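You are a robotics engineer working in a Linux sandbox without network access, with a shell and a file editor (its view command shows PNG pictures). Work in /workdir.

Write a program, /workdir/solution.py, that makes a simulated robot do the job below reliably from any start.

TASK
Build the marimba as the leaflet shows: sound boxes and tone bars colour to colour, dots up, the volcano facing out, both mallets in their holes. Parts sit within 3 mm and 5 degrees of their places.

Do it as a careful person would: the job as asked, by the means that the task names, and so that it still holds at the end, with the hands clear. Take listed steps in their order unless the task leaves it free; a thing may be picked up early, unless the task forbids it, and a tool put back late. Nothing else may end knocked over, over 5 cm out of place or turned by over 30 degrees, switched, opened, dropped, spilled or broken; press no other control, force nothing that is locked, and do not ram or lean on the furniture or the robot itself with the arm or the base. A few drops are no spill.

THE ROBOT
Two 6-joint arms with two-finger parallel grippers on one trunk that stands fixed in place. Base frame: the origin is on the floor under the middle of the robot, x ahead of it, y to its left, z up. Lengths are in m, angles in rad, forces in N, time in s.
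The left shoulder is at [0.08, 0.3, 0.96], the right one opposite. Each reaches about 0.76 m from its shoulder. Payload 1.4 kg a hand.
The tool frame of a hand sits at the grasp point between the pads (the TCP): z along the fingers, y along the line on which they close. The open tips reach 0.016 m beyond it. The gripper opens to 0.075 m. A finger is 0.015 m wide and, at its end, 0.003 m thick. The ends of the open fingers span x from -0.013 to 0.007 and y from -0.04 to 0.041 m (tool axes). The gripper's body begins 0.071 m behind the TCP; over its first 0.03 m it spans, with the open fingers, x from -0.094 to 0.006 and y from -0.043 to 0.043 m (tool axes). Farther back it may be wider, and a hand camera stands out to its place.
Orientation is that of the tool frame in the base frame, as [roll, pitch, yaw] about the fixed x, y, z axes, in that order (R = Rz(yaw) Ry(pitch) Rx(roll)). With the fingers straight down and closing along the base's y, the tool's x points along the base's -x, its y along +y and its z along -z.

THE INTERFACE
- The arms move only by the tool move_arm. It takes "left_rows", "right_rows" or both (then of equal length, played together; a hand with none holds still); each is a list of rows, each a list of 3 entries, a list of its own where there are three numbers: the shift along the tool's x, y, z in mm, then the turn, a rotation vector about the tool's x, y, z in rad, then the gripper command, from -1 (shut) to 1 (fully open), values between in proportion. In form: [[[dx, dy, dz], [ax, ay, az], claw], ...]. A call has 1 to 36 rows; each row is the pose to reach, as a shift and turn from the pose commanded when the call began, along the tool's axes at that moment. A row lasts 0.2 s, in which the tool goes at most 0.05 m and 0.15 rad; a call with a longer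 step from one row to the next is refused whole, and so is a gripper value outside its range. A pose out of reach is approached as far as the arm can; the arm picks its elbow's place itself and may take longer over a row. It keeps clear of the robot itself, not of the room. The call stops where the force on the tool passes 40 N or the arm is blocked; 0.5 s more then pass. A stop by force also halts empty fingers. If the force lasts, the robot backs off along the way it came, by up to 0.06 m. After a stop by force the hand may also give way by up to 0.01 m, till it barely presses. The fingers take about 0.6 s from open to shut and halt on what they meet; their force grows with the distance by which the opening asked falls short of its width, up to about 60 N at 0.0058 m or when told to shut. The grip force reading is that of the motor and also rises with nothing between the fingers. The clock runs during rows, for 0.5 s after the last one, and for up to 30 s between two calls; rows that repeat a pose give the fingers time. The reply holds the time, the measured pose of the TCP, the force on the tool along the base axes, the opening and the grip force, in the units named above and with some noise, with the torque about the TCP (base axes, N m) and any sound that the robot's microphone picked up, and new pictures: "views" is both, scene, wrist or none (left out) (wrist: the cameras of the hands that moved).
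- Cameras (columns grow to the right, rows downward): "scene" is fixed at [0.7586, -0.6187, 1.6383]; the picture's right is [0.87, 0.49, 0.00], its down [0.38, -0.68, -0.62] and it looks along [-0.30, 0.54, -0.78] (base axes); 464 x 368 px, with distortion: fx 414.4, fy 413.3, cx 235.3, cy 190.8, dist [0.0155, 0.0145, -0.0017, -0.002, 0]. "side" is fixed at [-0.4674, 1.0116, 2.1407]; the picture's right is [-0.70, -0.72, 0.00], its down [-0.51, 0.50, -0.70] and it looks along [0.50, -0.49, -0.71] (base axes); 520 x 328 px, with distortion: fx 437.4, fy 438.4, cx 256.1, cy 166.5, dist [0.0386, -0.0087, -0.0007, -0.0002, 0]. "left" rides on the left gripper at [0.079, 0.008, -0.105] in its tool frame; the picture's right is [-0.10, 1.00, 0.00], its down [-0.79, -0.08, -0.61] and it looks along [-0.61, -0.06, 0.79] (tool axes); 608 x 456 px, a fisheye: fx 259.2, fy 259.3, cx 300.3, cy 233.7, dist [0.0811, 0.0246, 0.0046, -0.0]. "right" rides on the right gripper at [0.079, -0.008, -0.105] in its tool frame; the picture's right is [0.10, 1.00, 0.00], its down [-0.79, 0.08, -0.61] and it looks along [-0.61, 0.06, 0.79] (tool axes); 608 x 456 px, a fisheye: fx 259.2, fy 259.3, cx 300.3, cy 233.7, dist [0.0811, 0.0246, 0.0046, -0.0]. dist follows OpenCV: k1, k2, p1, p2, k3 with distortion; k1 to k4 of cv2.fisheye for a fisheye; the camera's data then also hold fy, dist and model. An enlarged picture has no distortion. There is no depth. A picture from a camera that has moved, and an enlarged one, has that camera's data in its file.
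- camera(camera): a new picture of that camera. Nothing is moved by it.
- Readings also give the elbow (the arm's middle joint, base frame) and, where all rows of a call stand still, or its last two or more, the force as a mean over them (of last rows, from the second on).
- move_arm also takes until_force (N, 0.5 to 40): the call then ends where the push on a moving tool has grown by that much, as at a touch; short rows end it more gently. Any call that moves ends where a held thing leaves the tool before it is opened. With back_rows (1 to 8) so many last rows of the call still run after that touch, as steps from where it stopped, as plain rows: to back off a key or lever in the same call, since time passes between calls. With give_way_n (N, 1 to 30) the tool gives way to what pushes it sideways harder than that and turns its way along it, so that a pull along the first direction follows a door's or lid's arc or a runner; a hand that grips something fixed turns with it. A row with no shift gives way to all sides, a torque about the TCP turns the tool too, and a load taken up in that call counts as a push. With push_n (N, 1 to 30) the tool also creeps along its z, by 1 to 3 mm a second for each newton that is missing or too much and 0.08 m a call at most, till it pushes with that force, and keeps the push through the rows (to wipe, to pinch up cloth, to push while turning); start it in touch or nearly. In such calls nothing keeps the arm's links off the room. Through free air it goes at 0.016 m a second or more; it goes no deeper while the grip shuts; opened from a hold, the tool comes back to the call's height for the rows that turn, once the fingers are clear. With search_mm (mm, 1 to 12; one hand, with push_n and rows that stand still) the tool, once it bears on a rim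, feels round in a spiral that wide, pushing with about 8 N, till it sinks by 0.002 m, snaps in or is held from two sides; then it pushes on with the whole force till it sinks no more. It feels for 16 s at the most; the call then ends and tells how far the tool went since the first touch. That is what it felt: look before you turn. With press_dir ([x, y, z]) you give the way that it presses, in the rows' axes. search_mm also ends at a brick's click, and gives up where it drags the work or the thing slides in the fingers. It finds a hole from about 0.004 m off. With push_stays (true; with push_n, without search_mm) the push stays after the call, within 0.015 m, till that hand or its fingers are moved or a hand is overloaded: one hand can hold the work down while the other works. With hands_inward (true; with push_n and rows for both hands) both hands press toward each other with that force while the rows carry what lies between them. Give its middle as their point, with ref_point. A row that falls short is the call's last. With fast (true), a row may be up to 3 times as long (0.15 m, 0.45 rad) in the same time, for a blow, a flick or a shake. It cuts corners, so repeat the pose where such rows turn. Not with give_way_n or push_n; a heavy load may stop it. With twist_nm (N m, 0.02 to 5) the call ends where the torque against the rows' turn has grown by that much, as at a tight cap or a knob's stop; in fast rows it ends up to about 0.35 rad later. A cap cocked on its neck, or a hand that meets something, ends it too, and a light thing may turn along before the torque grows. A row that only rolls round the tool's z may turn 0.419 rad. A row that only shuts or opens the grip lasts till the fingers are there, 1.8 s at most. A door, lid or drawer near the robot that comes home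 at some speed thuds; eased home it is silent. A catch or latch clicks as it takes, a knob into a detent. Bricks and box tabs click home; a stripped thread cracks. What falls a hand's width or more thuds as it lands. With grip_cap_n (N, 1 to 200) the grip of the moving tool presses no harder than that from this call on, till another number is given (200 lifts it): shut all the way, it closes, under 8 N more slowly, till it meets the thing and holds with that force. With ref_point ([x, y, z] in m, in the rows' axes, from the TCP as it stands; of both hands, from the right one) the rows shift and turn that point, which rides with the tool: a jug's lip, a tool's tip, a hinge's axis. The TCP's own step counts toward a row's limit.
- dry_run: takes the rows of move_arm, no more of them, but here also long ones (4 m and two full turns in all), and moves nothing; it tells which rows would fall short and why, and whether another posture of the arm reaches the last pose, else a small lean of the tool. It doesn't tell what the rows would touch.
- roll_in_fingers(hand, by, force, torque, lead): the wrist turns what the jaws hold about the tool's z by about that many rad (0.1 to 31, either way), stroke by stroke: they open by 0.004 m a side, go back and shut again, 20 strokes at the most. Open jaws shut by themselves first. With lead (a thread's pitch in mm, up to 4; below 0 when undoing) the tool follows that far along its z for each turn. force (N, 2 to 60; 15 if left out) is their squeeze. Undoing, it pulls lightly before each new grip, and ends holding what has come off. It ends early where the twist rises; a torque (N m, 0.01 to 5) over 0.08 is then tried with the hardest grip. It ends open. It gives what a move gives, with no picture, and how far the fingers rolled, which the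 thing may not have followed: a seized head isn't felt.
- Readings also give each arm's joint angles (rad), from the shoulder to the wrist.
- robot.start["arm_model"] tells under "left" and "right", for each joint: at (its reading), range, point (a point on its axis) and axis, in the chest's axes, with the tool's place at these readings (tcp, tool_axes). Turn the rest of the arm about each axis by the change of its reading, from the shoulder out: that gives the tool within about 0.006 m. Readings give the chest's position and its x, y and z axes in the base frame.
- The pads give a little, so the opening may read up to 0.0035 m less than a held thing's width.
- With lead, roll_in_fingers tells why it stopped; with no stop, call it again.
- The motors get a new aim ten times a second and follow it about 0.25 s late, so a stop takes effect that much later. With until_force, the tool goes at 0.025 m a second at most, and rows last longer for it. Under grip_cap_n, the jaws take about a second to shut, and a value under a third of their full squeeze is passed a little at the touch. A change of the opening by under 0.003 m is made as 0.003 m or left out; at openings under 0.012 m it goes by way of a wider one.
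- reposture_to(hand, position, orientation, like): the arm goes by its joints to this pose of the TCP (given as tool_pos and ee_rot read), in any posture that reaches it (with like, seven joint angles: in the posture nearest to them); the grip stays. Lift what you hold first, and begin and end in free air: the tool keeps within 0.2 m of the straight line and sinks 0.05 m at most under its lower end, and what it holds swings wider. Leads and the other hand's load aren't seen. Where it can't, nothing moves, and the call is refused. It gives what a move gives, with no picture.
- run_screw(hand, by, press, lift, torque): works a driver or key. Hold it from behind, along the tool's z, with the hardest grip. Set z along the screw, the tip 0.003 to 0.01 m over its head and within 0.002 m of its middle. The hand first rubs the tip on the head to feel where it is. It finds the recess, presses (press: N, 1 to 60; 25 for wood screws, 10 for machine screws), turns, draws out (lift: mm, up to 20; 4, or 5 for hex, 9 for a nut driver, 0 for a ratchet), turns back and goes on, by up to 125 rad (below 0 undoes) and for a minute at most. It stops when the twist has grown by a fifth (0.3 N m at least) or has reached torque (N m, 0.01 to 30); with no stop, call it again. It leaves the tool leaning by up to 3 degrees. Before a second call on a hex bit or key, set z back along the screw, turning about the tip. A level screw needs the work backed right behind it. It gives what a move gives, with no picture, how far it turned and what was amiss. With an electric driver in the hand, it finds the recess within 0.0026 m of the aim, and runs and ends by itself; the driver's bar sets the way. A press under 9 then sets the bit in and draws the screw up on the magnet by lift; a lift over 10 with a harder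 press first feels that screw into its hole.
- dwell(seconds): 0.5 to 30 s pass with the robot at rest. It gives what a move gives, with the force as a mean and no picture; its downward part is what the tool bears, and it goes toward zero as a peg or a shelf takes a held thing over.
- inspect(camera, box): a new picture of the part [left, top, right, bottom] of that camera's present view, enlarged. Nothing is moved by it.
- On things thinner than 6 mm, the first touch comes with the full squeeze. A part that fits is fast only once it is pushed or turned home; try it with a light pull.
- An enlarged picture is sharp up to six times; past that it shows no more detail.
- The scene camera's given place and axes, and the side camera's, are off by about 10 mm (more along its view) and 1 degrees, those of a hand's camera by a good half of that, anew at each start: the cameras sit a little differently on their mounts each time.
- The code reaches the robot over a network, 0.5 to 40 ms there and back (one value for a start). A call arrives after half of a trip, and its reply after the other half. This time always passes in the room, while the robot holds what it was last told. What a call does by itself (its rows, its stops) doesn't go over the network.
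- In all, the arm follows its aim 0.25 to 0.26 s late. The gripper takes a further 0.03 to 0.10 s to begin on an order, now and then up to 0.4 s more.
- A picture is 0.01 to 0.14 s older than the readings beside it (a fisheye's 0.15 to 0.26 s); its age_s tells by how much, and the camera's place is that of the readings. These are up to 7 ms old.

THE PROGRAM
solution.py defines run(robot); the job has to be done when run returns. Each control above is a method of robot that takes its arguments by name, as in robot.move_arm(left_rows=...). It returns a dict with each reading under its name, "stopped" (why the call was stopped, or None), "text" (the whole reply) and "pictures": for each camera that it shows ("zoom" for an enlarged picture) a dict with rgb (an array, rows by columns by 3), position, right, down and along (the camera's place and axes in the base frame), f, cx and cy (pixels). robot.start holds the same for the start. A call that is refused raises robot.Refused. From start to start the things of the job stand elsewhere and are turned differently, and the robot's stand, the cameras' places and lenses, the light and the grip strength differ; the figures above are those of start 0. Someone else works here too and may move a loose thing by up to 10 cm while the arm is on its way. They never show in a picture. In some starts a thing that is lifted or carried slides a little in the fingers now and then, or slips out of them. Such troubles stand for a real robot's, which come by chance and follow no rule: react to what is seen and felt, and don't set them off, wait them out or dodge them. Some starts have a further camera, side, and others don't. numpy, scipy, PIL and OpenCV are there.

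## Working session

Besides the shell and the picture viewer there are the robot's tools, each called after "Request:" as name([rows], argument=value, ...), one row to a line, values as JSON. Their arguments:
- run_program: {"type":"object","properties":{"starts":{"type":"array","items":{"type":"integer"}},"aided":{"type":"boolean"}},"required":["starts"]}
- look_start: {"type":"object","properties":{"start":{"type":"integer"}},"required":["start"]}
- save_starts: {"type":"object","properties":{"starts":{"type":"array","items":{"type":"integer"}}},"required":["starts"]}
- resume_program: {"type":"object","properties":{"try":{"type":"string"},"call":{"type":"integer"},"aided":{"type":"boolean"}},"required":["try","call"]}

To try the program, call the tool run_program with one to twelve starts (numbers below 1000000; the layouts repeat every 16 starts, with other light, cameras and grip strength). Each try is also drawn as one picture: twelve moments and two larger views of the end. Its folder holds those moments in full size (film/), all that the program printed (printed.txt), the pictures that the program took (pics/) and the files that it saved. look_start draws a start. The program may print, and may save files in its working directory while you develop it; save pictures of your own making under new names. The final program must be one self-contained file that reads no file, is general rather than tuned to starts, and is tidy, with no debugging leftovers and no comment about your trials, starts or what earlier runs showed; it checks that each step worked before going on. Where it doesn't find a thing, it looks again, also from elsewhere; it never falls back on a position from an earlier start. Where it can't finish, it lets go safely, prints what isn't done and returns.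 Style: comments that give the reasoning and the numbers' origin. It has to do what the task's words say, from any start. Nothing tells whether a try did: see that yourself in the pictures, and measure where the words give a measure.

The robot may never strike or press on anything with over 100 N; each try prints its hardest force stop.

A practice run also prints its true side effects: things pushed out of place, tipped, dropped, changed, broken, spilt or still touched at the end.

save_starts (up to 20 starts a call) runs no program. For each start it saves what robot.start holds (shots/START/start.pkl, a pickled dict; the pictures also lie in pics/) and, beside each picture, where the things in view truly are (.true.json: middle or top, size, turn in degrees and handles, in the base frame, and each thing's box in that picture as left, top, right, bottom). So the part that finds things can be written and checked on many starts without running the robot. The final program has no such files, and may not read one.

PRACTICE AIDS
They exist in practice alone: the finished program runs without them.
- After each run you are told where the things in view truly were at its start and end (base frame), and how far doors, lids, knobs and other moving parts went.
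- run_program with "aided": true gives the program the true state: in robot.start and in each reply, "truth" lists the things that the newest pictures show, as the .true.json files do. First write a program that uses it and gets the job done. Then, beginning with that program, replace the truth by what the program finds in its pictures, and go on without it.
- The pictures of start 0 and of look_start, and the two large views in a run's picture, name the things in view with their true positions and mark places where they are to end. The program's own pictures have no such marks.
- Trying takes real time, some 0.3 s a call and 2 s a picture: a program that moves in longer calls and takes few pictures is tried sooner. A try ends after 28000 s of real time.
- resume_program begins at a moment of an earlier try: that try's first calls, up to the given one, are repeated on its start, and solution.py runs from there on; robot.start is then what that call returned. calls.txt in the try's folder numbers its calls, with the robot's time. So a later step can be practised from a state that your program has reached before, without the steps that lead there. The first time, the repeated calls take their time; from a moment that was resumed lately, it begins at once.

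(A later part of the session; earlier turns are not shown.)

```bash
cd /workdir; cat src/g_*.py
```

```text
# ======================================================================================
# The world as the program knows it
# ======================================================================================

BAR_NAMES, BOX_NAMES = [f"{colour} bar" for colour in COLOURS], [f"{colour} box" for colour in COLOURS]
MALLET_NAMES = ["first mallet", "second mallet"]
# Each loose part with the paint that gives it away. The plainest colours come first, since a part
# that is found no longer misleads the search for the others.
PARTS = {names[k]: (shapes[k], COLOURS[k]) for names, shapes in ((BOX_NAMES, BOXES), (BAR_NAMES, BARS))
         for k in (3, 4, 5, 6, 7, 2, 0, 1)}
PARTS.update({"panel": (PANEL, "pine"), **{name: (MALLET, "head") for name in MALLET_NAMES}})

# Where each part belongs, in the frame's axes. A collar rests on the deck and a bar on the rails.
SEATS = {name: seat(slot_x(k), 0, DECK + 20 - box_length(k) / 2) for k, name in enumerate(BOX_NAMES)}
SEATS["panel"] = seat(0, -81.3, SILL + 33.5)
SEATS.update({name: seat(slot_x(k), 0, RAIL + 7.7) for k, name in enumerate(BAR_NAMES)})
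SEATS.update({name: seat(222, y, MALLET_FOOT) for name, y in zip(MALLET_NAMES, (32, -32))})

# Joint angles, the same for either arm: out of the way at the side, and a round of outlooks that
# keep the hand above everything and between them show the arm's half of the table from all sides.
HOME = np.array([-0.9, -0.1, 1.6, 1.4, 1.57, 0])
OUTLOOKS = np.array([[-0.05, 0.04, 1.73, 1.22, 1.99, -0.78], [-0.21, 0.33, 1.3, 1.11, 1.53, -1.38],
                     [0.06, 0.38, 1.2, 1.22, 1.34, -1.66], [0.42, 0.62, 1.1, 0.91, 1.89, -1.96],
                     [0.72, 0.49, 1.23, 1.44, 2.0, -1.96], [0.88, 0.2, 1.57, 1.3, 1.79, -1.96],
                     [0.08, -0.22, 1.97, 0.93, 1.31, -0.48], [0.32, -0.16, 1.86, 1.04, 1.19, 1.1],
                     [-0.54, -0.18, 2.07, 1.44, 0.95, 0.67]])
PAST_FINGERS = [110, 45, 490, 300]      # the part of a hand camera's picture that the hand leaves free
WORK_AREA = np.array([[0.13, -0.66], [0.87, 0.66]])
GOOD_MATCH = 0.5                        # right poses reach 0.6 to 0.9, wrong ones stay under 0.4


def table_gains(views):
    """Gains for a camera's red, green and blue that make the bare table mid grey."""
    colours = []
    for view in views:
        pixels = grid(*(np.arange(4, side - 4, 8) for side in view.size))
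        rays = view.rays(pixels)
        x, y, _ = (view.eye + rays * ((TABLE_TOP - view.eye[2]) / np.minimum(rays[:, 2:], -1e-3))).T
        bare = (x > 0.3) & (x < 0.85) & (np.abs(y) < 0.6) & (trace(view.eye, rays, view.riders + view.others)[1] < 0)
        colours.append(view.raw[tuple(pixels[bare].astype(int).T[::-1])])
    colours = np.vstack(colours).astype(float)
    colours = colours[(colours.min(1) > 0.62 * colours.max(1)) & (colours[:, 1] > 60)]
    shadow, paper = np.percentile(colours[:, 1], (30, 75))
    return PAINTS["table"] / np.median(colours[(colours[:, 1] >= shadow) & (colours[:, 1] <= paper)], 0)


def places_within(low, high):
    """Points at which a coloured patch of a part may be: on the table, in the rack or on the frame."""
    low, high = np.maximum(low, WORK_AREA[0]), np.minimum(high, WORK_AREA[1])
    heights = TABLE_TOP + MM * np.array([12, 27, 45, 65, 85, 105, 125, 145, 165, 185])
    return grid(np.arange(low[0], high[0], 0.009), np.arange(low[1], high[1], 0.009), heights)


class World:
    """The frame's first found pose defines the base frame; the arms' error models take up the rest."""

    def __init__(self, robot):
        self.robot = robot
        self.arms = {name: Arm(robot, name) for name in ("left", "right")}
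        self.things = {"trunk": Thing("trunk", TRUNK, np.eye(4)), "table": Thing("table", TABLE, shift((0.14, 0, TABLE_TOP)))}
        self.gains, self.mounts = {}, {}        # each camera's white balance, and the fixed ones' true poses
        self.seated, self.suspects = set(), set()
        self.attempt, self.failures = None, []  # a thing, and the tool's pose in its axes: now, and where that went wrong

    def __getitem__(self, name):
        return self.things[name]

    @property
    def scene(self):
        return list(self.things.values())

    def other(self, arm):
        return self.arms["left" if arm.name == "right" else "right"]

    def holder(self, thing):
        return next((arm for arm in self.arms.values() if arm.held is thing), None)

    def group(self, thing):
        """A thing, and those that go along when it slides."""
        if thing.name == "frame":
            return [thing] + [self[name] for name in self.seated]
        panel = self.things.get("panel")
        stands = thing.name == "stand" and panel and norm(spot(thing.T @ IN_STAND, PANEL.middle) - panel.centre) < 0.03
        return [thing, panel] if stands and not self.holder(panel) else [thing]

    def is_home(self, name):
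        """Whether a part sits in its seat, to within what the task allows."""
        if name not in self.things or self.holder(self[name]):
            return False
        thing, home = self[name], self["frame"].T @ SEATS[name]
        R = home[:3, :3].T @ thing.T[:3, :3]
        along = 1 if name in MALLET_NAMES else R[0, 0] if name == "panel" else abs(R[0, 0])
        return norm(thing.centre - spot(home, thing.shape.middle)) < 3 * MM and min(along, R[2, 2]) > np.cos(5 * DEG)

    def shunning(self, thing, tools):
        """A price for poses of the tool, in a thing's axes, that are like those that failed on it."""
        unlike = [norm(traits(tools) - traits(tool)) for failed, tool in self.failures if failed.name == thing.name]
        return sum((1.5 * np.exp(-far ** 2 / 4) for far in unlike), np.zeros(len(tools)))

    def space(self, arm, without=(), other=None):
        """What is in an arm's way; `other` is a posture to reckon the other arm in."""
        mate = self.other(arm)
        links = mate.links(mate.q if other is None else other, mate.width)
        for link in links if mate.held and other is None else ():
            link.T = mate.held.T @ inv(mate.tool @ mate.hold) @ link.T     # the hand is where its load was seen
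        things = [thing for thing in self.scene if thing is not arm.held and thing not in without]
        return Space(arm, things + links, self["table"].T[0, 3])

    def travel(self, arm, q, opening=None, rest=1):
        opening = arm.opening if opening is None else opening
        arm.follow(self.space(arm).route(arm.q, q, arm.width if arm.held else opening, arm.load), opening, rest)

    def park(self, arm):
        if np.abs(arm.q - HOME).max() > 0.1:
            self.travel(arm, HOME)

    # ---- pictures

    def picture(self, camera, box):
        reply = self.robot.inspect(camera=camera, box=[int(side) for side in box])
        postures = {name: (arm.motors, arm.lash, arm.width) for name, arm in self.arms.items()}
        view = View(reply["pictures"]["zoom"], camera, postures, self.gains.get(camera, 1))
        view.T = self.mounts.get(camera, view.T)
        return self.put_arms(view)

    def put_arms(self, view):
        """Tell a view where the robot's links were when it was taken."""
        view.riders, view.others = [], []
        for name, (motors, lash, width) in view.postures.items():
            arm = self.arms[name]
            links = arm.links(motors + arm.give(motors, lash, arm.errors), width)
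            if name == view.camera:
                view.T, view.riders = links[2].T @ arm.lens, links[:3]
            else:
                view.others += links
        return view

    def freedom_of(self, view, on_hand=False):
        basis = self.arms[view.camera].expect(view, on_hand)
        freedom = Freedom([self.put_arms(view)], view.T)
        freedom.basis, freedom.members = basis, [view] if on_hand else freedom.members
        return freedom

    def tiles(self, camera):
        """The work area as a fixed camera sees it, in pictures about half a metre wide."""
        whole = View(self.robot.start["pictures"][camera])
        corners = whole.project(grid((0.17, 0.87), (-0.6, 0.6), (TABLE_TOP, TABLE_TOP + 0.06)))[0]
        low, high = np.maximum(corners.min(0), 0), np.minimum(corners.max(0), whole.size)
        counts = np.maximum(np.round((high - low) * norm(whole.eye - [0.5, 0, TABLE_TOP]) / (0.5 * whole.f)), 1)
        step = (high - low) / counts
        return [self.picture(camera, np.r_[np.maximum(low + k * step - 6, 0), np.minimum(low + (k + 1) * step + 6, whole.size)])
                for k in grid(*map(np.arange, counts))]

    def close_ups(self, point, reach=0.12):
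        """Pictures of a place by those fixed cameras that have a clear sight of some of it."""
        views, links = [], [link for arm in self.arms.values() for link in arm.links(arm.q, arm.width)]
        for camera, T in self.mounts.items():
            whole, points = View(self.robot.start["pictures"][camera]), point + grid(*[(-0.04, 0, 0.04)] * 2, [0])
            whole.T = T
            (pixel, depth), sight = whole.project(point), points - whole.eye
            if whole.holds(pixel, 10) and (trace(whole.eye, unit(sight), links)[0] > norm(sight)).mean() > 0.3:
                half = max(reach * whole.f / depth, whole.size[0] / 12)
                views.append(self.picture(camera, np.r_[np.maximum(pixel - half, 0), np.minimum(pixel + half, whole.size)]))
        return views

    def survey(self):
        """Pictures of the whole table, by the fixed cameras and from the arms' outlooks. A low hand rises first."""
        for arm in self.arms.values():
            if arm.tool[2, 3] < 1:
                rise = shift(np.outer(np.linspace(0, 1.02 - arm.tool[2, 3], 6)[1:], UP)) @ arm.tool
                arm.follow(np.clip(arm.solve(rise)[0], arm.lowest, arm.highest))
        for arm in self.arms.values():
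            self.park(arm)
        views = [view for camera in ("scene", "side") if camera in self.robot.start["pictures"] for view in self.tiles(camera)]
        for arm in self.arms.values():
            for q in OUTLOOKS:
                self.travel(arm, q, FULL_OPENING)
                views.append(self.picture(arm.name, PAST_FINGERS))
            self.park(arm)
        return views

    # ---- the first look round

    def take_stock(self, views):
        """Find the frame, calibrate the cameras on it, then find everything else."""
        cameras = {view.camera: [other for other in views if other.camera == view.camera] for view in views}
        for camera, own in cameras.items():
            self.gains[camera] = table_gains(own)
            for view in own:
                view.balance(self.gains[camera])
        self.find_frame(cameras)
        views = []
        for camera, own in cameras.items():
            views += self.calibrate(self.arms[camera], own) if camera in self.arms else self.register(own)
        for view in views:
            if view.camera not in self.arms:
                self.put_arms(view)
        self["trunk"].T = shift(np.mean([arm.errors[BASE][:3] for arm in self.arms.values()], 0))
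        self.find_furniture(views)
        self.find_parts(PARTS, views, places_within(*WORK_AREA))
        for arm in self.arms.values():
            for view in cameras[arm.name][::3]:
                self.find_fingers(arm, view)
        return views

    def find_frame(self, cameras):
        """Colours from all sides place it roughly. Then single pictures, each fitted to the edges by
        itself since no camera's pose is known well yet, vote on which end is which and where it is."""
        evidence, frame = Evidence(sum(cameras.values(), []), self.scene), Thing("frame", FRAME, None)
        poses = flat_poses(np.arange(0.3, 0.8, 0.025), np.arange(-0.35, 0.36, 0.025), np.arange(0, 360, 9) * DEG)
        guesses = np.array(flat_guesses(evidence, FRAME, poses, 6, 0.015))
        frame.T = guess = guesses[evidence.score(FRAME, guesses, 1000)[0].argmax()]
        self.things["frame"], votes = frame, []
        voters = [view for camera, own in cameras.items() for view in self.by_frame_seen(own)[:3 if camera in self.arms else 1]]
        for frame.T in (guess, guess @ shift(FRAME.middle) @ HALF_TURN @ shift(-FRAME.middle)):
            votes.append([])
            for view in voters:
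                eye, freedom = view.T, Freedom([view], shift(frame.centre), 0.014, (0.03, 0.03, 0.045))
                fit_roughly([view], [frame], self.scene, [freedom], 1500, 10)
                fit([view], [frame], self.scene, [freedom])
                agreement, count = match([view], frame, self.scene)
                if agreement > GOOD_MATCH and count > 80:
                    votes[-1].append((agreement - GOOD_MATCH, eye @ inv(view.T) @ frame.T))
                view.T = eye
                self.put_arms(view)
        votes = max(votes, key=lambda votes: sum(weight for weight, _ in votes))
        if not votes:
            raise Setback("the frame isn't in sight")
        mean = sum(weight * T for weight, T in votes)
        frame.T = flat_poses(*mean[:2, 3:] / mean[3, 3], [heading(mean)])[0]

    def by_frame_seen(self, views):
        return sorted(views, key=lambda view: -(~Edges(view, [self["frame"]], self.scene).plain).sum())

    def register(self, views):
        """Correct a fixed camera's pose (given to about 10 mm and 1 degree) by the frame's edges."""
        frame, freedom = self["frame"], Freedom(views, views[0].T, 0.012, 0.018)
        fit_roughly(views, [frame], self.scene, [freedom], 1500, 10)
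        fit(views, [frame], self.scene, [freedom])
        if match(views, frame, self.scene)[0] < GOOD_MATCH + 0.05:
            return []
        self.mounts[views[0].camera] = views[0].T
        return views

    def calibrate(self, arm, views):
        """Learn an arm's errors from its pictures of the frame, those that show the most of it first."""
        frame, left = self["frame"], self.by_frame_seen(views)
        for view in left + left:
            if view in left:
                freedoms = [self.freedom_of(view)]
                if norm(freedoms[0].basis[3:]).max() > 0.012:
                    fit_roughly([view], [frame], self.scene, freedoms, 1500, 10)
                fit([view], [frame], self.scene, freedoms)
                covariance = fit_finely([view], [frame], self.scene, freedoms, (3, 2))
                agreement, count = match([view], frame, self.scene)
                if agreement > GOOD_MATCH and count > 40:
                    arm.learn(freedoms[0].moved, covariance)
                    left.remove(view)
        if len(left) > len(views) - 3:
            raise Setback(f"the {arm.name} hand's camera can't be matched to the frame")
        for view in left:
            self.freedom_of(view)
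        return views

    def find_fingers(self, arm, view):
        """The fingers in a hand camera's picture tell how that camera sits on the hand."""
        freedom = self.freedom_of(view, on_hand=True)
        covariance = fit([view], view.riders[:2], self.scene, [freedom])
        TRACE('fingers', view, freedom.basis @ freedom.moved, [match([view], finger, self.scene) for finger in view.riders[:2]])
        if min(match([view], finger, self.scene)[0] for finger in view.riders[:2]) > GOOD_MATCH:
            arm.learn(freedom.moved, covariance)

    def find_furniture(self, views):
        """The table begins where a third of a line across the room is grey."""
        evidence, xs = Evidence(views, self.scene), np.arange(0.14, 0.45, 0.005)
        points = grid(xs, np.arange(-0.55, 0.55, 0.01), [TABLE_TOP])
        votes = [evidence.read(chart, points.T, PAINT["table"], rivals=[PAINT["unknown"]])[:2] for chart in evidence.charts]
        line, gain = (np.concatenate(column) for column in zip(*votes))
        line = line * len(xs) // len(points)
        self["table"].T[0, 3] = xs[np.argmax(np.bincount(line, gain >= 0, len(xs)) > np.bincount(line, None, len(xs)) / 3)]
        facing_robot = np.arange(-135, -44, 7.5) * DEG
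        for name, shape, step, poses in (
                ("leaflet", LEAFLET, 0.015, flat_poses(np.arange(0.5, 0.95, 0.03), np.arange(-0.6, 0.6, 0.03), facing_robot)),
                ("rack", RACK, 0.01, flat_poses(np.arange(0.17, 0.6, 0.015), np.arange(-0.3, 0.3, 0.03), facing_robot))):
            evidence, thing = Evidence(views, self.scene), Thing(name, shape, None)
            if choose(thing, flat_guesses(evidence, shape, poses, 3, step), views, evidence, self.scene, True)[0] > 0:
                self.things[name] = thing

    def find_parts(self, names, views, places):
        """Seek loose parts, with more guesses each round for those that are still missing."""
        before = {name: [self.things.pop(name).T] for name in names if name in self.things}
        places = places[places[:, 0] > self["table"].T[0, 3]]
        if "leaflet" in self.things:
            places = places[LEAFLET.depth_inside(carry(inv(self["leaflet"].T), places)) < -0.02]
        for count in (2, 4, 8, 16) if before else (2, 4, 8):
            for name in [name for name in names if name not in self.things]:
                # A bar whose dot isn't found may lie on it.
                shape, paint = PARTS[name][0], PAINT["bar" if count == 16 and name in BAR_NAMES else PARTS[name][1]]
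                if name == "panel" and name not in before:
                    self.find_stand(views, places, count)
                evidence, thing = Evidence(views, self.scene), Thing(name, shape, None)
                guesses = before.get(name, []) + self.usual_poses(name) + loose_guesses(evidence, shape, paint, places, count)
                guesses = [thing.T for thing.T in guesses if evidence.lead(thing, paint) > -0.3]
                gain, agreement = choose(thing, guesses, views, evidence, self.scene)
                TRACE('part', count, name, gain, agreement, thing, guesses and evidence.lead(thing, paint))
                if gain > 0 and agreement > GOOD_MATCH - 0.02 * (min(count, 8) - 4) and evidence.lead(thing, paint) > 0:
                    self.things[name] = thing
        for name in names:
            if name in self.things:
                polish(self[name], views, self.scene)
        return [name for name in names if name not in self.things]

    def usual_poses(self, name):
        """A part may be in its seat, in the stand, or in one of the rack's slots or end holes."""
        poses = [self["frame"].T @ SEATS[name]]
        if name == "panel" and "stand" in self.things:
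            poses += [self["stand"].T @ IN_STAND, self["stand"].T @ IN_STAND @ HALF_TURN]
        if name in MALLET_NAMES and "rack" in self.things:
            poses += [self["rack"].T @ seat(x, 0, 8) for x in (-222, 222)]
        if name in BOX_NAMES and "rack" in self.things:
            poses += [self["rack"].T @ seat(x, 0, 8 + box_length(BOX_NAMES.index(name)) / 2) for x in range(-175, 200, 50)]
        return poses

    def find_stand(self, views, places, count):
        """The stand is plain wood, so it is sought together with the panel in it."""
        scene = [thing for thing in self.scene if thing.name != "stand"]
        evidence, both = Evidence(views, scene), Thing("stand", STANDING_PANEL, None)
        places, guesses = places[np.abs(places[:, 2] - TABLE_TOP - 0.05) < 0.025], []
        for place in evidence.spots(PAINT["pine"], places, count // 2) + evidence.spots(PAINT["cream"], places, count):
            poses = flat_poses(*(place[:2, None] + np.arange(-0.06, 0.061, 0.008)), np.arange(0, 180, 10) * DEG)
            guesses += flat_guesses(evidence.near(place, 7), both.shape, poses, 1, 0.005)
        gain, agreement = choose(both, guesses + [T @ HALF_TURN for T in guesses], views, evidence, scene, True)
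        TRACE('part', count, 'stand', gain, agreement, both, 0)
        if gain > 0 and agreement > GOOD_MATCH:
            self.things["stand"] = Thing("stand", STAND, both.T)

    # ---- keeping track

    def leeway(self, thing, doubt, arm):
        """How a thing may have moved: in the plane of this arm's pads, flat on the table, or any way."""
        turn = doubt / min(thing.shape.radius, 0.15)
        if arm.held is thing:
            return Freedom([thing], thing.T @ inv(arm.hold) @ shift(PINCH), (doubt, 0.3 * MM, doubt), (0.008, turn, 0.008))
        level = lain_down(thing) if thing.name in PARTS else thing.T
        if level is not None and thing.away_from(level) < 0.1 * MM:
            return sliding(self.group(thing) if thing.name == "frame" else [thing], doubt, turn)
        return Freedom([thing], shift(thing.centre), doubt, turn)

    def look(self, arm, wanted=(), close_up=None):
        """A picture by an arm's camera (and close-ups of a place by the fixed ones) corrects the arm and all
        that it shows, together. What doesn't fit becomes a suspect; for a wanted thing that is a setback."""
        views = [self.picture(arm.name, PAST_FINGERS)] + ([] if close_up is None else self.close_ups(close_up))
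        eye, scene = self.freedom_of(views[0]), self.scene
        arm.carry_along()
        eye.members += [arm.held] if arm.held else []
        shown = [thing for thing in scene if thing.name not in ("table", "trunk", "leaflet")]
        counts = sum(np.bincount(Edges(view, shown, scene, 12).owner, minlength=len(scene)) for view in views)
        sought = [thing for thing in shown if thing in wanted
                  or counts[scene.index(thing)] > 8 and thing.name not in self.suspects]
        own = {thing: self.leeway(thing, thing.doubt, arm) for thing in sought if thing.name not in self.seated}
        freedoms = [eye, *own.values()] + [Freedom([view], shift(close_up), 1.2 * MM, 0.001) for view in views[1:]]
        if sought:
            fit_finely(views, sought, scene, freedoms, (8, 4), 400)
        for thing in (thing for thing in wanted if thing in own):
            agreement = match(views, thing, scene)[0]
            for doubt, enough in ((3 * MM, 0.75), (10 * MM, 0.55), (25 * MM, 0.4)):
                if agreement < enough and (doubt < 20 * MM or thing is arm.held):
                    before = [(member, member.T) for member in own[thing].members]
                    fit(views, [thing], scene, [self.leeway(thing, doubt, arm)])
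                    found = match(views, thing, scene)[0]
                    if found > agreement + 0.02 + 6 * doubt:
                        agreement = found
                    else:
                        for member, member.T in before:
                            pass
        if sought:
            covariance = fit_finely(views, sought, scene, freedoms, (4, 2), 400)
            scores = dict(zip(sought, matches(views, sought, scene)))
            if arm.held:
                arm.hold = inv(views[0].riders[2].T) @ arm.held.T
            if sum((score - 0.4) * count for thing, (score, count) in scores.items() if thing is not arm.held) > 0:
                arm.learn(eye.moved, covariance[:6, :6])
            for thing, (score, count) in scores.items():
                if is_amiss(thing, score, count, views, scene, thing in wanted):
                    self.suspects.add(thing.name)
                elif count > 60:
                    self.suspects.discard(thing.name)
                    thing.doubt = max(thing.doubt / 2, 0.4 * MM if thing.name == "frame" else MM)
            arm.carry_along()
            TRACE('look', arm, views, sought, scores, eye, own, wanted)
        for thing in wanted:
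            if thing.name in self.suspects:
                raise Setback(f"the {thing.name} isn't where it should be")
        return views

    def track(self, thing, views, reach):
        """Find a thing again that has slid to within `reach` of where it is believed to be."""
        group = self.group(thing)
        scene, lead = [other for other in self.scene if other not in group], max(group, key=lambda member: member.shape.radius)
        offsets, before = np.linspace(-1, 1, 9 + 4 * int(reach / 0.05)), lead.T
        x, y, turn = grid(offsets * reach, offsets * reach, offsets * min(1.5 * reach / lead.shape.radius, 1)).T
        poses = pose(rz(turn), lead.centre + np.c_[x, y, 0 * x]) @ shift(-lead.centre) @ before
        evidence = Evidence(views, scene)
        choose(lead, [before] + flat_guesses(evidence, lead.shape, poses, 3, reach / len(offsets)), views, evidence, scene, True)
        for member in group:
            member.T, member.doubt = member.T if member is lead else lead.T @ inv(before) @ member.T, 3 * MM

    def outlooks_on(self, places):
        """The free arms' outlooks that show some places best, three for each place."""
        options, chosen = [(arm, q) for arm in self.arms.values() if not arm.held for q in OUTLOOKS], set()
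        fixed = [thing for thing in self.scene if thing.name not in self.suspects]
        for place in places:
            points, worth = place + grid(*[(-0.06, -0.02, 0.02, 0.06)] * 2, [0]), []
            for arm, q in options:
                lens = arm.tool_at(q) @ arm.lens
                sight = points - lens[:3, 3]
                ahead = unit(sight) @ lens[:3, :3] @ unit((0, -0.3, 1)) > 0.8
                worth.append((ahead & (trace(lens[:3, 3], unit(sight), fixed)[0] > norm(sight) - 0.02)) @ (1 / norm(sight)))
            chosen |= set(np.argsort(worth)[-3:])
        return [options[k] for k in sorted(chosen)]

    def review(self, everywhere=False):
        """Look for the suspects from elsewhere: near where they were, or else all over the table."""
        names = [name for name in [*self.things, *PARTS] if name in self.suspects or name not in self.things]
        names = [name for name in dict.fromkeys(names) if not self.holder(self.things.get(name, self))]
        everywhere |= any(name not in self.things for name in names)
        places = [] if everywhere else [self[name].centre for name in names]
        places = [place if place[2] < TABLE_TOP + 0.16 else np.append(place[:2], TABLE_TOP + 0.05) for place in places]
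        for arm in self.arms.values():
            self.park(arm)
        views = ([view for camera in self.mounts for view in self.tiles(camera)] if everywhere
                 else [view for place in places for view in self.close_ups(place, 0.2)])
        options = [(arm, q) for arm in self.arms.values() if not arm.held for q in OUTLOOKS]
        for arm, q in options if everywhere else self.outlooks_on(places):
            self.park(self.other(arm))
            self.travel(arm, q, FULL_OPENING)
            views += self.look(arm)
        names += [name for name in self.suspects - set(names) if everywhere and not self.holder(self[name])]
        for name in names:
            if name not in PARTS:
                self.track(self[name], views, 0.11)
        self.seated -= set(names)
        near = [places_within(place[:2] - 0.17, place[:2] + 0.17) for place in places] or [places_within(*WORK_AREA)]
        missing = self.find_parts([name for name in PARTS if name in names], views, np.vstack(near))
        self.suspects -= set(names)
        self.seated |= {name for name in names if name in PARTS and self.is_home(name)}
        TRACE('reviewed', names, 'everywhere' if everywhere else 'near', 'missing', missing)
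        if missing and not everywhere:
            self.review(True)
        elif missing:
            raise Setback(f"the {missing[0]} isn't in sight")


def is_amiss(thing, agreement, count, views, scene, wanted):
    """Edges fade in shadow and gloss, so where they agree poorly the colours have a say. A part in its
    true place gains 1 to 4 in log odds, and one that is gone loses as much."""
    if count < (25 if wanted else 50) or agreement > GOOD_MATCH + 0.05:
        return False
    total, seen = Evidence(views, [other for other in scene if other is not thing]).score(thing.shape, thing.T[None], 600)[:, 0]
    TRACE('doubt', thing.name, agreement, count, total / (seen + 2))
    return agreement + 0.12 * total / (seen + 2) < (0.36 if wanted else 0.2)
```

```bash
cd /workdir; cat src/h_*.py src/k_*.py
```

```text
# ======================================================================================
# Planning: how to hold a part, how to get in and out with it, and how to get from here to there
# ======================================================================================

# The room that each block of a link is given even in the tightest place (fingers from tip to root,
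# hand, wrist, forearm, upper arm), and what is asked for on top of that on the way between places.
PADS = MM * np.array([1, 0.5, 0.5, 2] * 2 + [5, 7, 7, 7, 7, 7] + [10] * 3 + [15] * 3)
HAND_BLOCKS = 14
ROOMY, TRANSIT_ROOM = 5 * MM, 16 * MM
# Points of a finger's pad, as x and z of the tool, and the one by which a grasp is aimed.
PAD_POINTS, PINCH = MM * grid((-4, 0, 4), (-5, -1, 3, 7, 10.5)), np.array([0, 0, 6 * MM])
# About how far (m) the hand moves for a radian of each joint.
LEVERS = np.array([0.45, 0.5, 0.4, 0.25, 0.2, 0.12])
WAY_STEPS = np.arange(0, 0.17, 0.005)

# A way leads out of a tight place, whose last stretch is `narrow` long. A stop is the hand round a part.
Way = collections.namedtuple("Way", "direction length narrow cost")
Stop = collections.namedtuple("Stop", "arm pose grasp opening room empty_way loaded_way cost")


def hand_blocks(tool, opening):
    return np.concatenate([blocks_at(link.blocks, T) for link, T in zip(LINKS, hand_poses(tool, opening))], -3)


def arm_blocks(arm, q, opening):
    base = arm.base(arm.errors)
    return np.concatenate([blocks_at(link.blocks, base @ T)
                           for link, T in zip(LINKS, link_poses(arm.side, q, opening))], -3)


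def solid(things):
    """The blocks of some things. The table is left out: heights tell that more cheaply."""
    return np.concatenate([blocks_at(thing.shape.blocks, thing.T) for thing in things if thing.shape is not TABLE])


def strain(q, margin):
    """A price for postures near a joint's end or with the elbow nearly straight, where aims are less exact."""
    return 0.6 * np.clip(1 - margin / 0.15, 0, 1) ** 2 + 0.8 * np.clip(1 - (q[..., 2] - LOWEST[2]) / 0.5, 0, 1) ** 2


def tightness(room):
    return 2 * (1 - np.clip(room / ROOMY, 0, 1)) ** 2


def traits(tools):
    """Numbers in which poses of the tool that work much alike lie within 1 of each other."""
    return np.concatenate([spot(tools, PINCH) / 0.012, tools[..., :3, 1] / 0.5, tools[..., :3, 2] / 0.3], -1)


def assorted(tools, costs, count):
    """The index of some poses: the cheapest, then again and again the cheapest of those unlike the chosen."""
    marks, costs, chosen = traits(tools), np.array(costs, float), []
    while len(chosen) < min(count, len(costs)) and np.isfinite(costs.min()):
        chosen.append(costs.argmin())
        unlike = norm(marks - marks[chosen[-1]])
        costs += np.where(unlike < 0.7, np.inf, np.exp(-unlike ** 2 / 6))
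    return np.array(chosen, int)


class Grasps:
    """Ways to pinch a part: the tool's pose T in the part's axes, the width and a cost. Of each, `lean`
    is how the tool stands off that pose while the jaws close; the part then turns into line."""

    def __init__(self, T, width, cost, number=None, lean=None):
        self.T, self.width, self.cost = np.asarray(T), np.asarray(width), np.asarray(cost)
        self.number = np.arange(len(T)) if number is None else number
        self.lean = np.broadcast_to(np.eye(4), self.T.shape) if lean is None else lean

    def __len__(self):
        return len(self.T)

    def __getitem__(self, chosen):
        return Grasps(*(column[chosen] for column in (self.T, self.width, self.cost, self.number, self.lean)))

    def leaning(self, angles):
        """The same grasps, each also rolled about one fingertip, so that the other finger goes deeper."""
        more, angles = self[np.tile(np.arange(len(self)), len(angles))], np.repeat(angles, len(self))
        tip = np.c_[np.zeros(len(more)), -np.sign(angles) * more.width / 2, np.full(len(more), FINGER_TIP * MM)]
        more.lean, more.cost = shift(tip) @ pose(rx(angles)) @ shift(-tip), more.cost + 0.4 * (angles != 0) + 4 * np.abs(angles)
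        return more


def pinches_across(block, axis):
    """Tool poses that close along an axis of a block, and the share of the pads that bears in each."""
    low, high, others = block.min(0), block.max(0), [(axis + 1) % 3, (axis + 2) % 3]
    spans = [np.linspace(low[k] + 2 * MM, high[k] - 2 * MM, int(np.clip((high[k] - low[k]) / 0.008, 3, 9)) | 1)
             if k != axis and high[k] - low[k] > 0.009 else [(low[k] + high[k]) / 2] for k in range(3)]
    closing = np.eye(3)[:, [others[1], axis, others[0]]] @ rz(np.array([0, np.pi]))
    R = (closing[:, None] @ ry(np.arange(0, 360, 10) * DEG)).reshape(-1, 3, 3)
    T = (pose(R, grid(*spans)[:, None]) @ shift(-PINCH)).reshape(-1, 4, 4)
    pad = carry(T, np.insert(PAD_POINTS, 1, 0, 1))[..., others]
    bearing = ((pad > low[others] - 0.01 * MM) & (pad < high[others] + 0.01 * MM)).all(-1).mean(-1)
    return T[bearing > 0.35], np.full((bearing > 0.35).sum(), high[axis] - low[axis]), bearing[bearing > 0.35]


@functools.cache
def grasps_of(shape):
    """The cost grows as less of the pads bears and as the lever to the part's middle grows."""
    found = [pinches_across(block, axis) for block in shape.blocks[:2] for axis in range(3)
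             if np.ptp(block[:, axis]) < 0.05 and (axis < 2 or len(shape.blocks) == 1)]
    T, width, bearing = (np.concatenate(column) for column in zip(*found))
    fits = clearance(hand_blocks(T, width + MM), shape.blocks, MM, np.where(PADS > 2 * MM, PADS, 0)[:HAND_BLOCKS]) > 0
    T, width, bearing = T[fits], width[fits], bearing[fits]
    if shape is MALLET:
        T = (pose(rz(np.arange(0, 90, 30) * DEG))[:, None] @ T).reshape(-1, 4, 4)
        width, bearing = np.tile(width, 3), np.tile(bearing, 3)
    return Grasps(T, width, 2 * (1 - bearing) ** 2 + (norm(spot(T, PINCH) - shape.middle) / 0.1) ** 2)


class Space:
    """What an arm has to keep clear of. A load is a shape and its pose in the tool's frame."""

    def __init__(self, arm, things, edge):
        self.arm, self.fixed, self.edge = arm, solid(things), edge

    def room(self, q, opening, enough=TRANSIT_ROOM, also=None):
        """The room beyond its pads that the arm has in some postures. Fingertips may go right down to the table."""
        blocks = arm_blocks(self.arm, q, opening)
        heights = blocks[..., 2].min(-1) - TABLE_TOP
        room = np.where(PADS < 2 * MM, np.minimum(4 * heights, heights + 4 * MM), heights - PADS).min(-1)
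        fixed = self.fixed if also is None else np.concatenate([self.fixed, also])
        room[room > 0] = np.minimum(room[room > 0], clearance(blocks[room > 0], fixed, enough, PADS))
        return np.minimum(room, enough)

    def load_room(self, q, load, chosen=slice(None)):
        blocks = blocks_at(load[0].blocks, self.arm.tool_at(q) @ load[1])
        return np.minimum(clearance(blocks, self.fixed[chosen], TRANSIT_ROOM), blocks[..., 2].min((1, 2)) - TABLE_TOP)

    def way_out(self, tool, opening, load=None, also=None):
        """The best straight way from a tight place into the open, if there is one.
        Blocks that the load sits deep in are a socket, and out of a socket the only way is up."""
        back, inward = -tool[:3, 2], unit((0.06 - tool[0, 3], -0.3 * self.arm.side - tool[1, 3], 0))
        directions, socket = [back, unit(back + UP), UP, unit(back + inward / 2)], np.zeros(len(self.fixed), bool)
        if load:
            own = blocks_at(load[0].blocks, tool @ load[1])
            socket = clearance(self.fixed[:, None], own, MM) < -4 * MM
            slants = [unit(UP + rz(turn) @ inward * 0.7) for turn in np.array([0, 1, -1, 2]) * np.pi / 2]
            directions = [UP] if socket.any() else [UP, unit(back + UP), back, *slants]
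        best = None
        for rank, direction in enumerate(directions):
            q, margin = self.arm.solve(shift(np.outer(WAY_STEPS, direction)) @ tool)
            q = q[:leading(margin > 0)]
            if len(q) < 3:
                continue
            room = self.room(q, opening, also=also)
            passable, squeeze = room > min(room[0], ROOMY) * 0.7 - 0.3 * MM, 0
            if load:
                beside = self.load_room(q, load, ~socket)
                passable &= beside > min(beside[0], 0) - 1.5 * MM
                squeeze, room = max(-beside[2:].min(), 0), np.minimum(room, self.load_room(q, load))
            worth = (room - 0.04 * WAY_STEPS[:len(q)])[:max(leading(passable), 1)]
            end = int(worth.argmax())
            cost = 0.1 * rank + (1 - room[end] / TRANSIT_ROOM) ** 2 + squeeze / (2 * MM)
            if end > 1 and room[end] > 3 * MM and (best is None or cost < best.cost):
                tight = end - leading(room[end:0:-1] > min(room[0], ROOMY) + 2 * MM)
                best = Way(direction, WAY_STEPS[end], WAY_STEPS[min(tight + 1, end)], cost)
            if best and best.cost < 0.1 * rank + 0.15:
                break
        return best

    def route(self, start, goal, opening, load=None):
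        """Postures, one a row, along the shortest way through a cloud of trial postures. A link of the
        cloud is only tested once it is on the shortest way, and where it fails, all that pass near fail too.
        The room asked for grows from what the ends have. A load stays low and over the table, in case it slips."""
        ends, rng = np.array([start, goal]), np.random.default_rng(0)

        def room(q):
            return np.minimum(self.room(q, opening), self.load_room(q, load)) if load else self.room(q, opening)

        def lack(q):
            asked = np.minimum((at_ends + 0.2 * norm((q[:, None] - ends) * LEVERS)).min(1), 0.9 * TRANSIT_ROOM)
            if not load:
                return asked - room(q)
            x, y, _ = spot(self.arm.tool_at(np.vstack([ends, q])) @ load[1], load[0].middle).T
            beyond = np.maximum(min(*x[:2] - 0.015, self.edge + 0.04) - x, np.abs(y) - max(*np.abs(y[:2]) + 0.03, 0.55))
            return np.maximum(asked - room(q), beyond[2:])

        def line(a, b):
            return np.linspace(a, b, int(norm((b - a) * LEVERS) / 0.008) + 2)

        at_ends = room(ends) - 0.25 * np.abs(room(ends)) - MM
        for count, scatter in ((0, 0), (80, 0.15), (300, 0.3), (600, 0.5)):
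            shares = np.concatenate([np.repeat(np.linspace(0, 1, 5), 6), np.clip(rng.uniform(-0.2, 1.2, count), 0, 1)])
            rises = np.concatenate([np.tile([0.02, 0.05, 0.09, 0.13, 0.17, 0.22], 5), rng.uniform(0, 0.25, count)])
            nodes = self.arm.solve(shift(np.outer(rises, UP)) @ self.arm.tool_at(start + np.outer(shares, goal - start)))[0]
            nodes[30:] += rng.normal(0, scatter, (count, 6)) * rng.random((count, 1)) * 0.35 / LEVERS
            nodes = np.clip(nodes, self.arm.lowest + 0.02, self.arm.highest - 0.02)
            nodes = np.vstack([ends, nodes[lack(nodes) <= 0]])
            heights, spans = self.arm.tool_at(nodes)[:, 2, 3] - TABLE_TOP, norm((nodes[:, None] - nodes) * LEVERS) + 1e-9
            lengths, tested = (spans + 0.03) * (1 + bool(load) * (heights + heights[:, None])), set()
            for _ in range(60 + count // 3):
                before, path = dijkstra(lengths, indices=0, return_predecessors=True)[1], [1]
                while path[0] > 0:
                    path.insert(0, before[path[0]])
                if path[0] < 0:
                    break
                for link in zip(path, path[1:]):
                    points = line(*nodes[list(link)])
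                    lacking = np.zeros(1) if link in tested else lack(points)
                    if lacking.max() > 0:
                        far = norm((nodes - points[lacking.argmax()]) * LEVERS)
                        share = np.clip((far[:, None] ** 2 - far ** 2 + spans ** 2) / (2 * spans), 0, spans)
                        passing = (far[:, None] ** 2 - share * (far[:, None] ** 2 - far ** 2 + spans ** 2) / spans + share ** 2)
                        lengths[passing < min(lacking.max() + 0.015, 0.7 * far[:2].min()) ** 2] = np.inf
                        lengths[link] = lengths[link[::-1]] = np.inf
                        break
                    tested.add(link)
                else:
                    return [q for link in zip(path, path[1:]) for q in paced(line(*nodes[list(link)]), room)]
        raise Setback(f"the {self.arm.name} arm has no clear way")


def paced(line, room):
    """Rows along a line of postures: shorter where there is little room, and toward the line's end,
    since the arm trails its aim and would cut the corner."""
    along = norm((line - line[0]) * LEVERS)
    longest = min(0.04, 0.12 * along[-1] / max(np.abs(line[-1] - line[0]).max(), 1e-6))
    steps = np.minimum(np.clip(2.5 * room(line), 0.008, max(longest, 0.008)), 0.008 + 0.9 * (along[-1] - along))
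    rows = np.append(0, np.cumsum(np.diff(along) / steps[1:]))
    shares = np.interp(np.linspace(0, rows[-1], int(rows[-1]) + 2)[1:], rows, np.linspace(0, 1, len(line)))
    return line[0] + np.outer(shares, line[-1] - line[0])


class Stops:
    """The ways in which an arm can have its fingers round a part that stands at one of some poses,
    cheapest first: the grasps, the part's poses, the openings to come and go with, and the costs."""

    def __init__(self, space, shape, poses, grasps, slacks, prices=0.0, lifts=True):
        self.space, self.shape, self.lifts, self.checked, arm = space, shape, lifts, {}, space.arm
        place, number = (index.ravel() for index in np.meshgrid(np.arange(len(poses)), np.arange(len(grasps))))
        tools = poses[place] @ (grasps.T @ grasps.lean)[number]
        down = np.nonzero(tools[:, 2, 2] < 0.1)[0]
        (q, q_up), margins = arm.solve(np.array([tools[down], shift(0.02 * UP) @ tools[down]]))
        good = margins.min(0) > 0.01
        place, grasps, q = place[down[good]], grasps[number[down[good]]], q[good]
        cost = (grasps.cost + np.broadcast_to(prices, len(poses))[place]
                + strain(q, margins[0, good]) + 0.3 * strain(q_up[good], margins[1, good]))
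        room, opening, widening = np.zeros(len(q)), np.zeros(len(q)), np.arange(len(q))
        for slack in slacks:
            wide = np.minimum(grasps.width[widening] + slack, FULL_OPENING)
            found = np.minimum(space.room(q[widening], wide, ROOMY), (wide - grasps.width[widening]) / 2 - MM)
            better = found > room[widening]
            widening = widening[better]
            room[widening], opening[widening] = found[better], wide[better]
        cost = cost + tightness(room)
        order = np.argsort(np.where(room > 0, cost, np.inf))[:(room > 0).sum()]
        self.grasps, self.place, self.opening = grasps[order], place[order], opening[order]
        self.poses, self.cost, self.room = poses[self.place], cost[order], room[order]

    def __len__(self):
        return len(self.cost)

    def __getitem__(self, k):
        """One of them with its ways, or None if the hand can't get in, or not out with the part."""
        if k not in self.checked:
            grasp, opening = self.grasps.T[k] @ self.grasps.lean[k], self.opening[k]
            tool = self.poses[k] @ grasp
            loaded = self.space.way_out(tool, self.grasps.width[k], (self.shape, inv(grasp))) if self.lifts else Way(UP, 0, 0, 0)
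            empty = loaded and self.space.way_out(tool, opening, also=blocks_at(self.shape.blocks, self.poses[k]))
            self.checked[k] = empty and Stop(self.space.arm, self.poses[k], self.grasps[[k]], opening, self.room[k],
                                             empty, loaded, self.cost[k] + empty.cost + loaded.cost)
        return self.checked[k]

    def some(self, count):
        """A few unlike each other, with their ways: neighbours tend to fail alike."""
        return [self[k] for k in assorted(self.poses @ self.grasps.T, self.cost, count) if self[k]]

    def best(self, count=25):
        return min(self.some(count), key=lambda stop: stop.cost, default=None)
# ======================================================================================
# The job
# ======================================================================================

# The leaflet's steps after the frame. Within a step the order is free.
STEPS = [BOX_NAMES[:4], BOX_NAMES[4:], ["panel"], BAR_NAMES[:4], BAR_NAMES[4:], MALLET_NAMES]
HANDOVER_PRICE, FAIR_PRICE = 1.5, 9

# How a part gets to its seat: the stop at which it is taken (None if it is in hand), and the handovers on the way.
Plan = collections.namedtuple("Plan", "cost start meetings")


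def usable_grasps(world, thing):
    grasps = grasps_of(thing.shape)
    return Grasps(grasps.T, grasps.width, grasps.cost + world.shunning(thing, grasps.T))


def takings(world, arm, thing):
    return stops_to_take(world, arm, thing, usable_grasps(world, thing).leaning(LEANS), HOME)


def joined(stops):
    return Grasps(*(np.concatenate([getattr(stop.grasp, column) for stop in stops]) for column in ("T", "width", "cost", "number")))


def plan_for(world, thing):
    """The cheapest way to the seat: in one grasp, or from hand to hand once or twice. None if there is none."""
    holder, berth, grasps = world.holder(thing), seat_of(world, thing.name), usable_grasps(world, thing)
    takes = {} if holder else {arm: takings(world, arm, thing) for arm in world.arms.values()}
    if not holder and not any(takes.values()):
        return None
    puts = {arm: stops_to_put(world, arm, thing, berth, grasps, HOME) for arm in world.arms.values()}
    plans = [Plan(np.inf, None, [])]
    if holder:
        held = present_grasp(holder)
        stop = stops_to_put(world, holder, thing, berth, held, HOME).best()
        plans += [Plan(stop.cost + world.shunning(thing, held.T)[0], None, [])] if stop else []
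    for arm, take_at in takes.items():
        both, i, j = np.intersect1d(take_at.grasps.number, puts[arm].grasps.number, return_indices=True)
        for k in assorted(grasps.T[both], take_at.cost[i] + puts[arm].cost[j] - grasps.cost[both], 20):
            if take_at[i[k]] and puts[arm][j[k]]:
                plans.append(Plan(take_at[i[k]].cost + puts[arm][j[k]].cost - grasps.cost[both[k]], take_at[i[k]], []))
    best = min(plans, key=lambda plan: plan.cost)
    if best.cost < HANDOVER_PRICE + 1:
        return best
    firsts = ([(holder, None, held, 0)] if holder else
              [(arm, stop, stop.grasp, stop.cost) for arm, stops in takes.items() for stop in stops.some(12)])
    lasts = {arm: stops.some(24) for arm, stops in puts.items()}
    middles, chains = grasps[assorted(grasps.T, grasps.cost, 90)], []
    onward = {arm: np.array([crowding(stop.grasp, middles) + stop.cost for stop in stops]) for arm, stops in lasts.items()}
    for arm, start, grasp, cost in firsts:
        stops = lasts[world.other(arm)]
        for stop, price in zip(stops, crowding(grasp, joined(stops)) if stops else ()):
            chains.append((cost + HANDOVER_PRICE + price + stop.cost, arm, start, [grasp, stop.grasp]))
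        if lasts[arm]:
            prices = cost + 2 * HANDOVER_PRICE + crowding(grasp, middles) + middles.cost + onward[arm]
            chains += [(prices[last, k], arm, start, [grasp, middles[[k]], lasts[arm][last].grasp])
                       for last, k in zip(*np.nonzero(prices <= np.sort(prices, None)[:60].max()))]
    known = {}
    for cost, arm, start, chain_ in sorted(chains, key=lambda entry: entry[0]):
        if cost + 0.6 >= best.cost or len(known) > (25 if np.isfinite(best.cost) else 150):
            break
        meetings = []
        for giver, given, taken in zip((arm, world.other(arm)), chain_, chain_[1:]):
            key = giver.name, given.number[0], taken.number[0], given is not chain_[0]
            if all(meetings) and key not in known:
                known[key] = meeting(world, giver, thing, given, taken)
            meetings.append(known.get(key))
        if all(meetings) and cost + sum(each.cost for each in meetings) < best.cost:
            best = Plan(cost + sum(each.cost for each in meetings), start, meetings)
    return best if np.isfinite(best.cost) else None


def best_taking(world, thing):
    stops = [takings(world, arm, thing).best() for arm in world.arms.values()]
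    return min(filter(None, stops), key=lambda stop: stop.cost, default=None)


class Job:
    def __init__(self, robot):
        self.world, self.first_poses = World(robot), {}

    def due(self):
        """The parts that are still to be fitted in the earliest step that has any."""
        return next(filter(None, ([name for name in step if name not in self.world.seated] for step in STEPS)), [])

    def strayed(self, thing, poses):
        """How far furniture is from where it was before it was nudged, as a share of the 5 cm or 30 degrees allowed."""
        first = self.first_poses.get(thing.name, thing.T)
        turn = (poses @ inv(first))[..., :2, 0]
        return np.maximum(norm(spot(poses, thing.shape.middle) - spot(first, thing.shape.middle)) / 0.05,
                          np.abs(np.arctan2(turn[..., 1], turn[..., 0])) / (30 * DEG))

    def try_nudge(self, thing, worth, rounds):
        plan = Nudges(self.world, thing, worth, list(self.world.arms.values())).first(rounds)
        if plan:
            self.first_poses.setdefault(thing.name, thing.T)
            TRACE('do', 'nudge', thing, plan)
            nudge(self.world, thing, plan)
        return bool(plan)

    def set_aside(self, thing):
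        stop = best_taking(self.world, thing)
        if stop:
            TRACE('do', 'aside', thing, stop)
            take(self.world, thing, stop)
            lay_down(self.world, stop.arm)
        return bool(stop)

    def make_way(self, thing, rounds):
        """Do one thing toward a part that can't be fitted as matters stand: bring its seat within
        reach, take away a part that hinders the grasp, or nudge it. Gives whether anything was done."""
        world, frame, berth = self.world, self.world["frame"], seat_of(self.world, thing.name)
        if not any(stops_to_put(world, arm, thing, berth, grasps_of(thing.shape), HOME).best() for arm in world.arms.values()):
            prices = grasp_prices(world, frame, thing.shape, frame.T @ berth.poses[-2:], LEAVING_SLACKS)
            return self.try_nudge(frame, lambda poses: np.where(self.strayed(frame, poses) < 0.85, 2 * prices(poses), np.inf), 2)
        near = [other for other in world.scene if other.name in PARTS and other is not thing and other.name not in world.seated
                and other.shape is not MALLET and clearance(solid([other])[None], solid([thing]), 0.07)[0] < 0.07]
        now, *freed = [grasp_prices(world, thing, thing.shape, thing.T[None], TAKING_SLACKS, without)(thing.T[None])[0]
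                       for without in [[]] + [[other] for other in near]]
        on_top = [other.centre[2] > thing.centre[2] + 5 * MM and clearance(solid([other])[None], solid([thing]), 4 * MM)[0] < 4 * MM
                  and lain_down(other) is None for other in near]
        for k in np.argsort(freed):
            if (freed[k] < min(now - 1, 3) or on_top[k]) and self.set_aside(near[k]):
                return True
        lead = world["stand"] if "stand" in world.things and thing in world.group(world["stand"]) else thing
        prices = grasp_prices(world, lead, thing.shape, thing.T[None], TAKING_SLACKS)
        return self.try_nudge(lead, lambda poses: 1.5 * prices(poses) + 2 * (lead is not thing) * (self.strayed(lead, poses) > 0.75), rounds)

    def step(self):
        """One move toward the goal, chosen afresh from how things stand. Gives False when nothing is left to do."""
        world, due = self.world, self.due()
        for arm in world.arms.values():
            if arm.held:
                plan = arm.held.name in due and plan_for(world, arm.held)
                TRACE('do', 'held', arm.held, plan)
                if not plan:
                    lay_down(world, arm)
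                elif plan.meetings:
                    hand_over(world, plan.meetings[0])
                else:
                    put(world, arm, seat_of(world, arm.held.name))
                return True
        stand = world.things.get("stand")
        if stand and len(world.group(stand)) == 1 and self.strayed(stand, stand.T) > 0.8:
            if self.try_nudge(stand, lambda poses: np.where(self.strayed(stand, poses) < 0.6, 3 * self.strayed(stand, poses), np.inf), 10):
                return True
        plans = {}
        for name in due:
            plans[name] = plan_for(world, world[name])
            if plans[name] and plans[name].cost < FAIR_PRICE:
                break
        else:
            for rounds in (4, 40):
                if any(self.make_way(world[name], rounds) for name in due):
                    return True
        if not any(plans.values()):
            if due:
                raise Setback(f"the {due[0]} can't be reached")
            return False
        name = min(filter(plans.get, plans), key=lambda name: plans[name].cost)
        TRACE('do', 'take', world[name], plans[name])
        take(world, world[name], plans[name].start)
        return True
```

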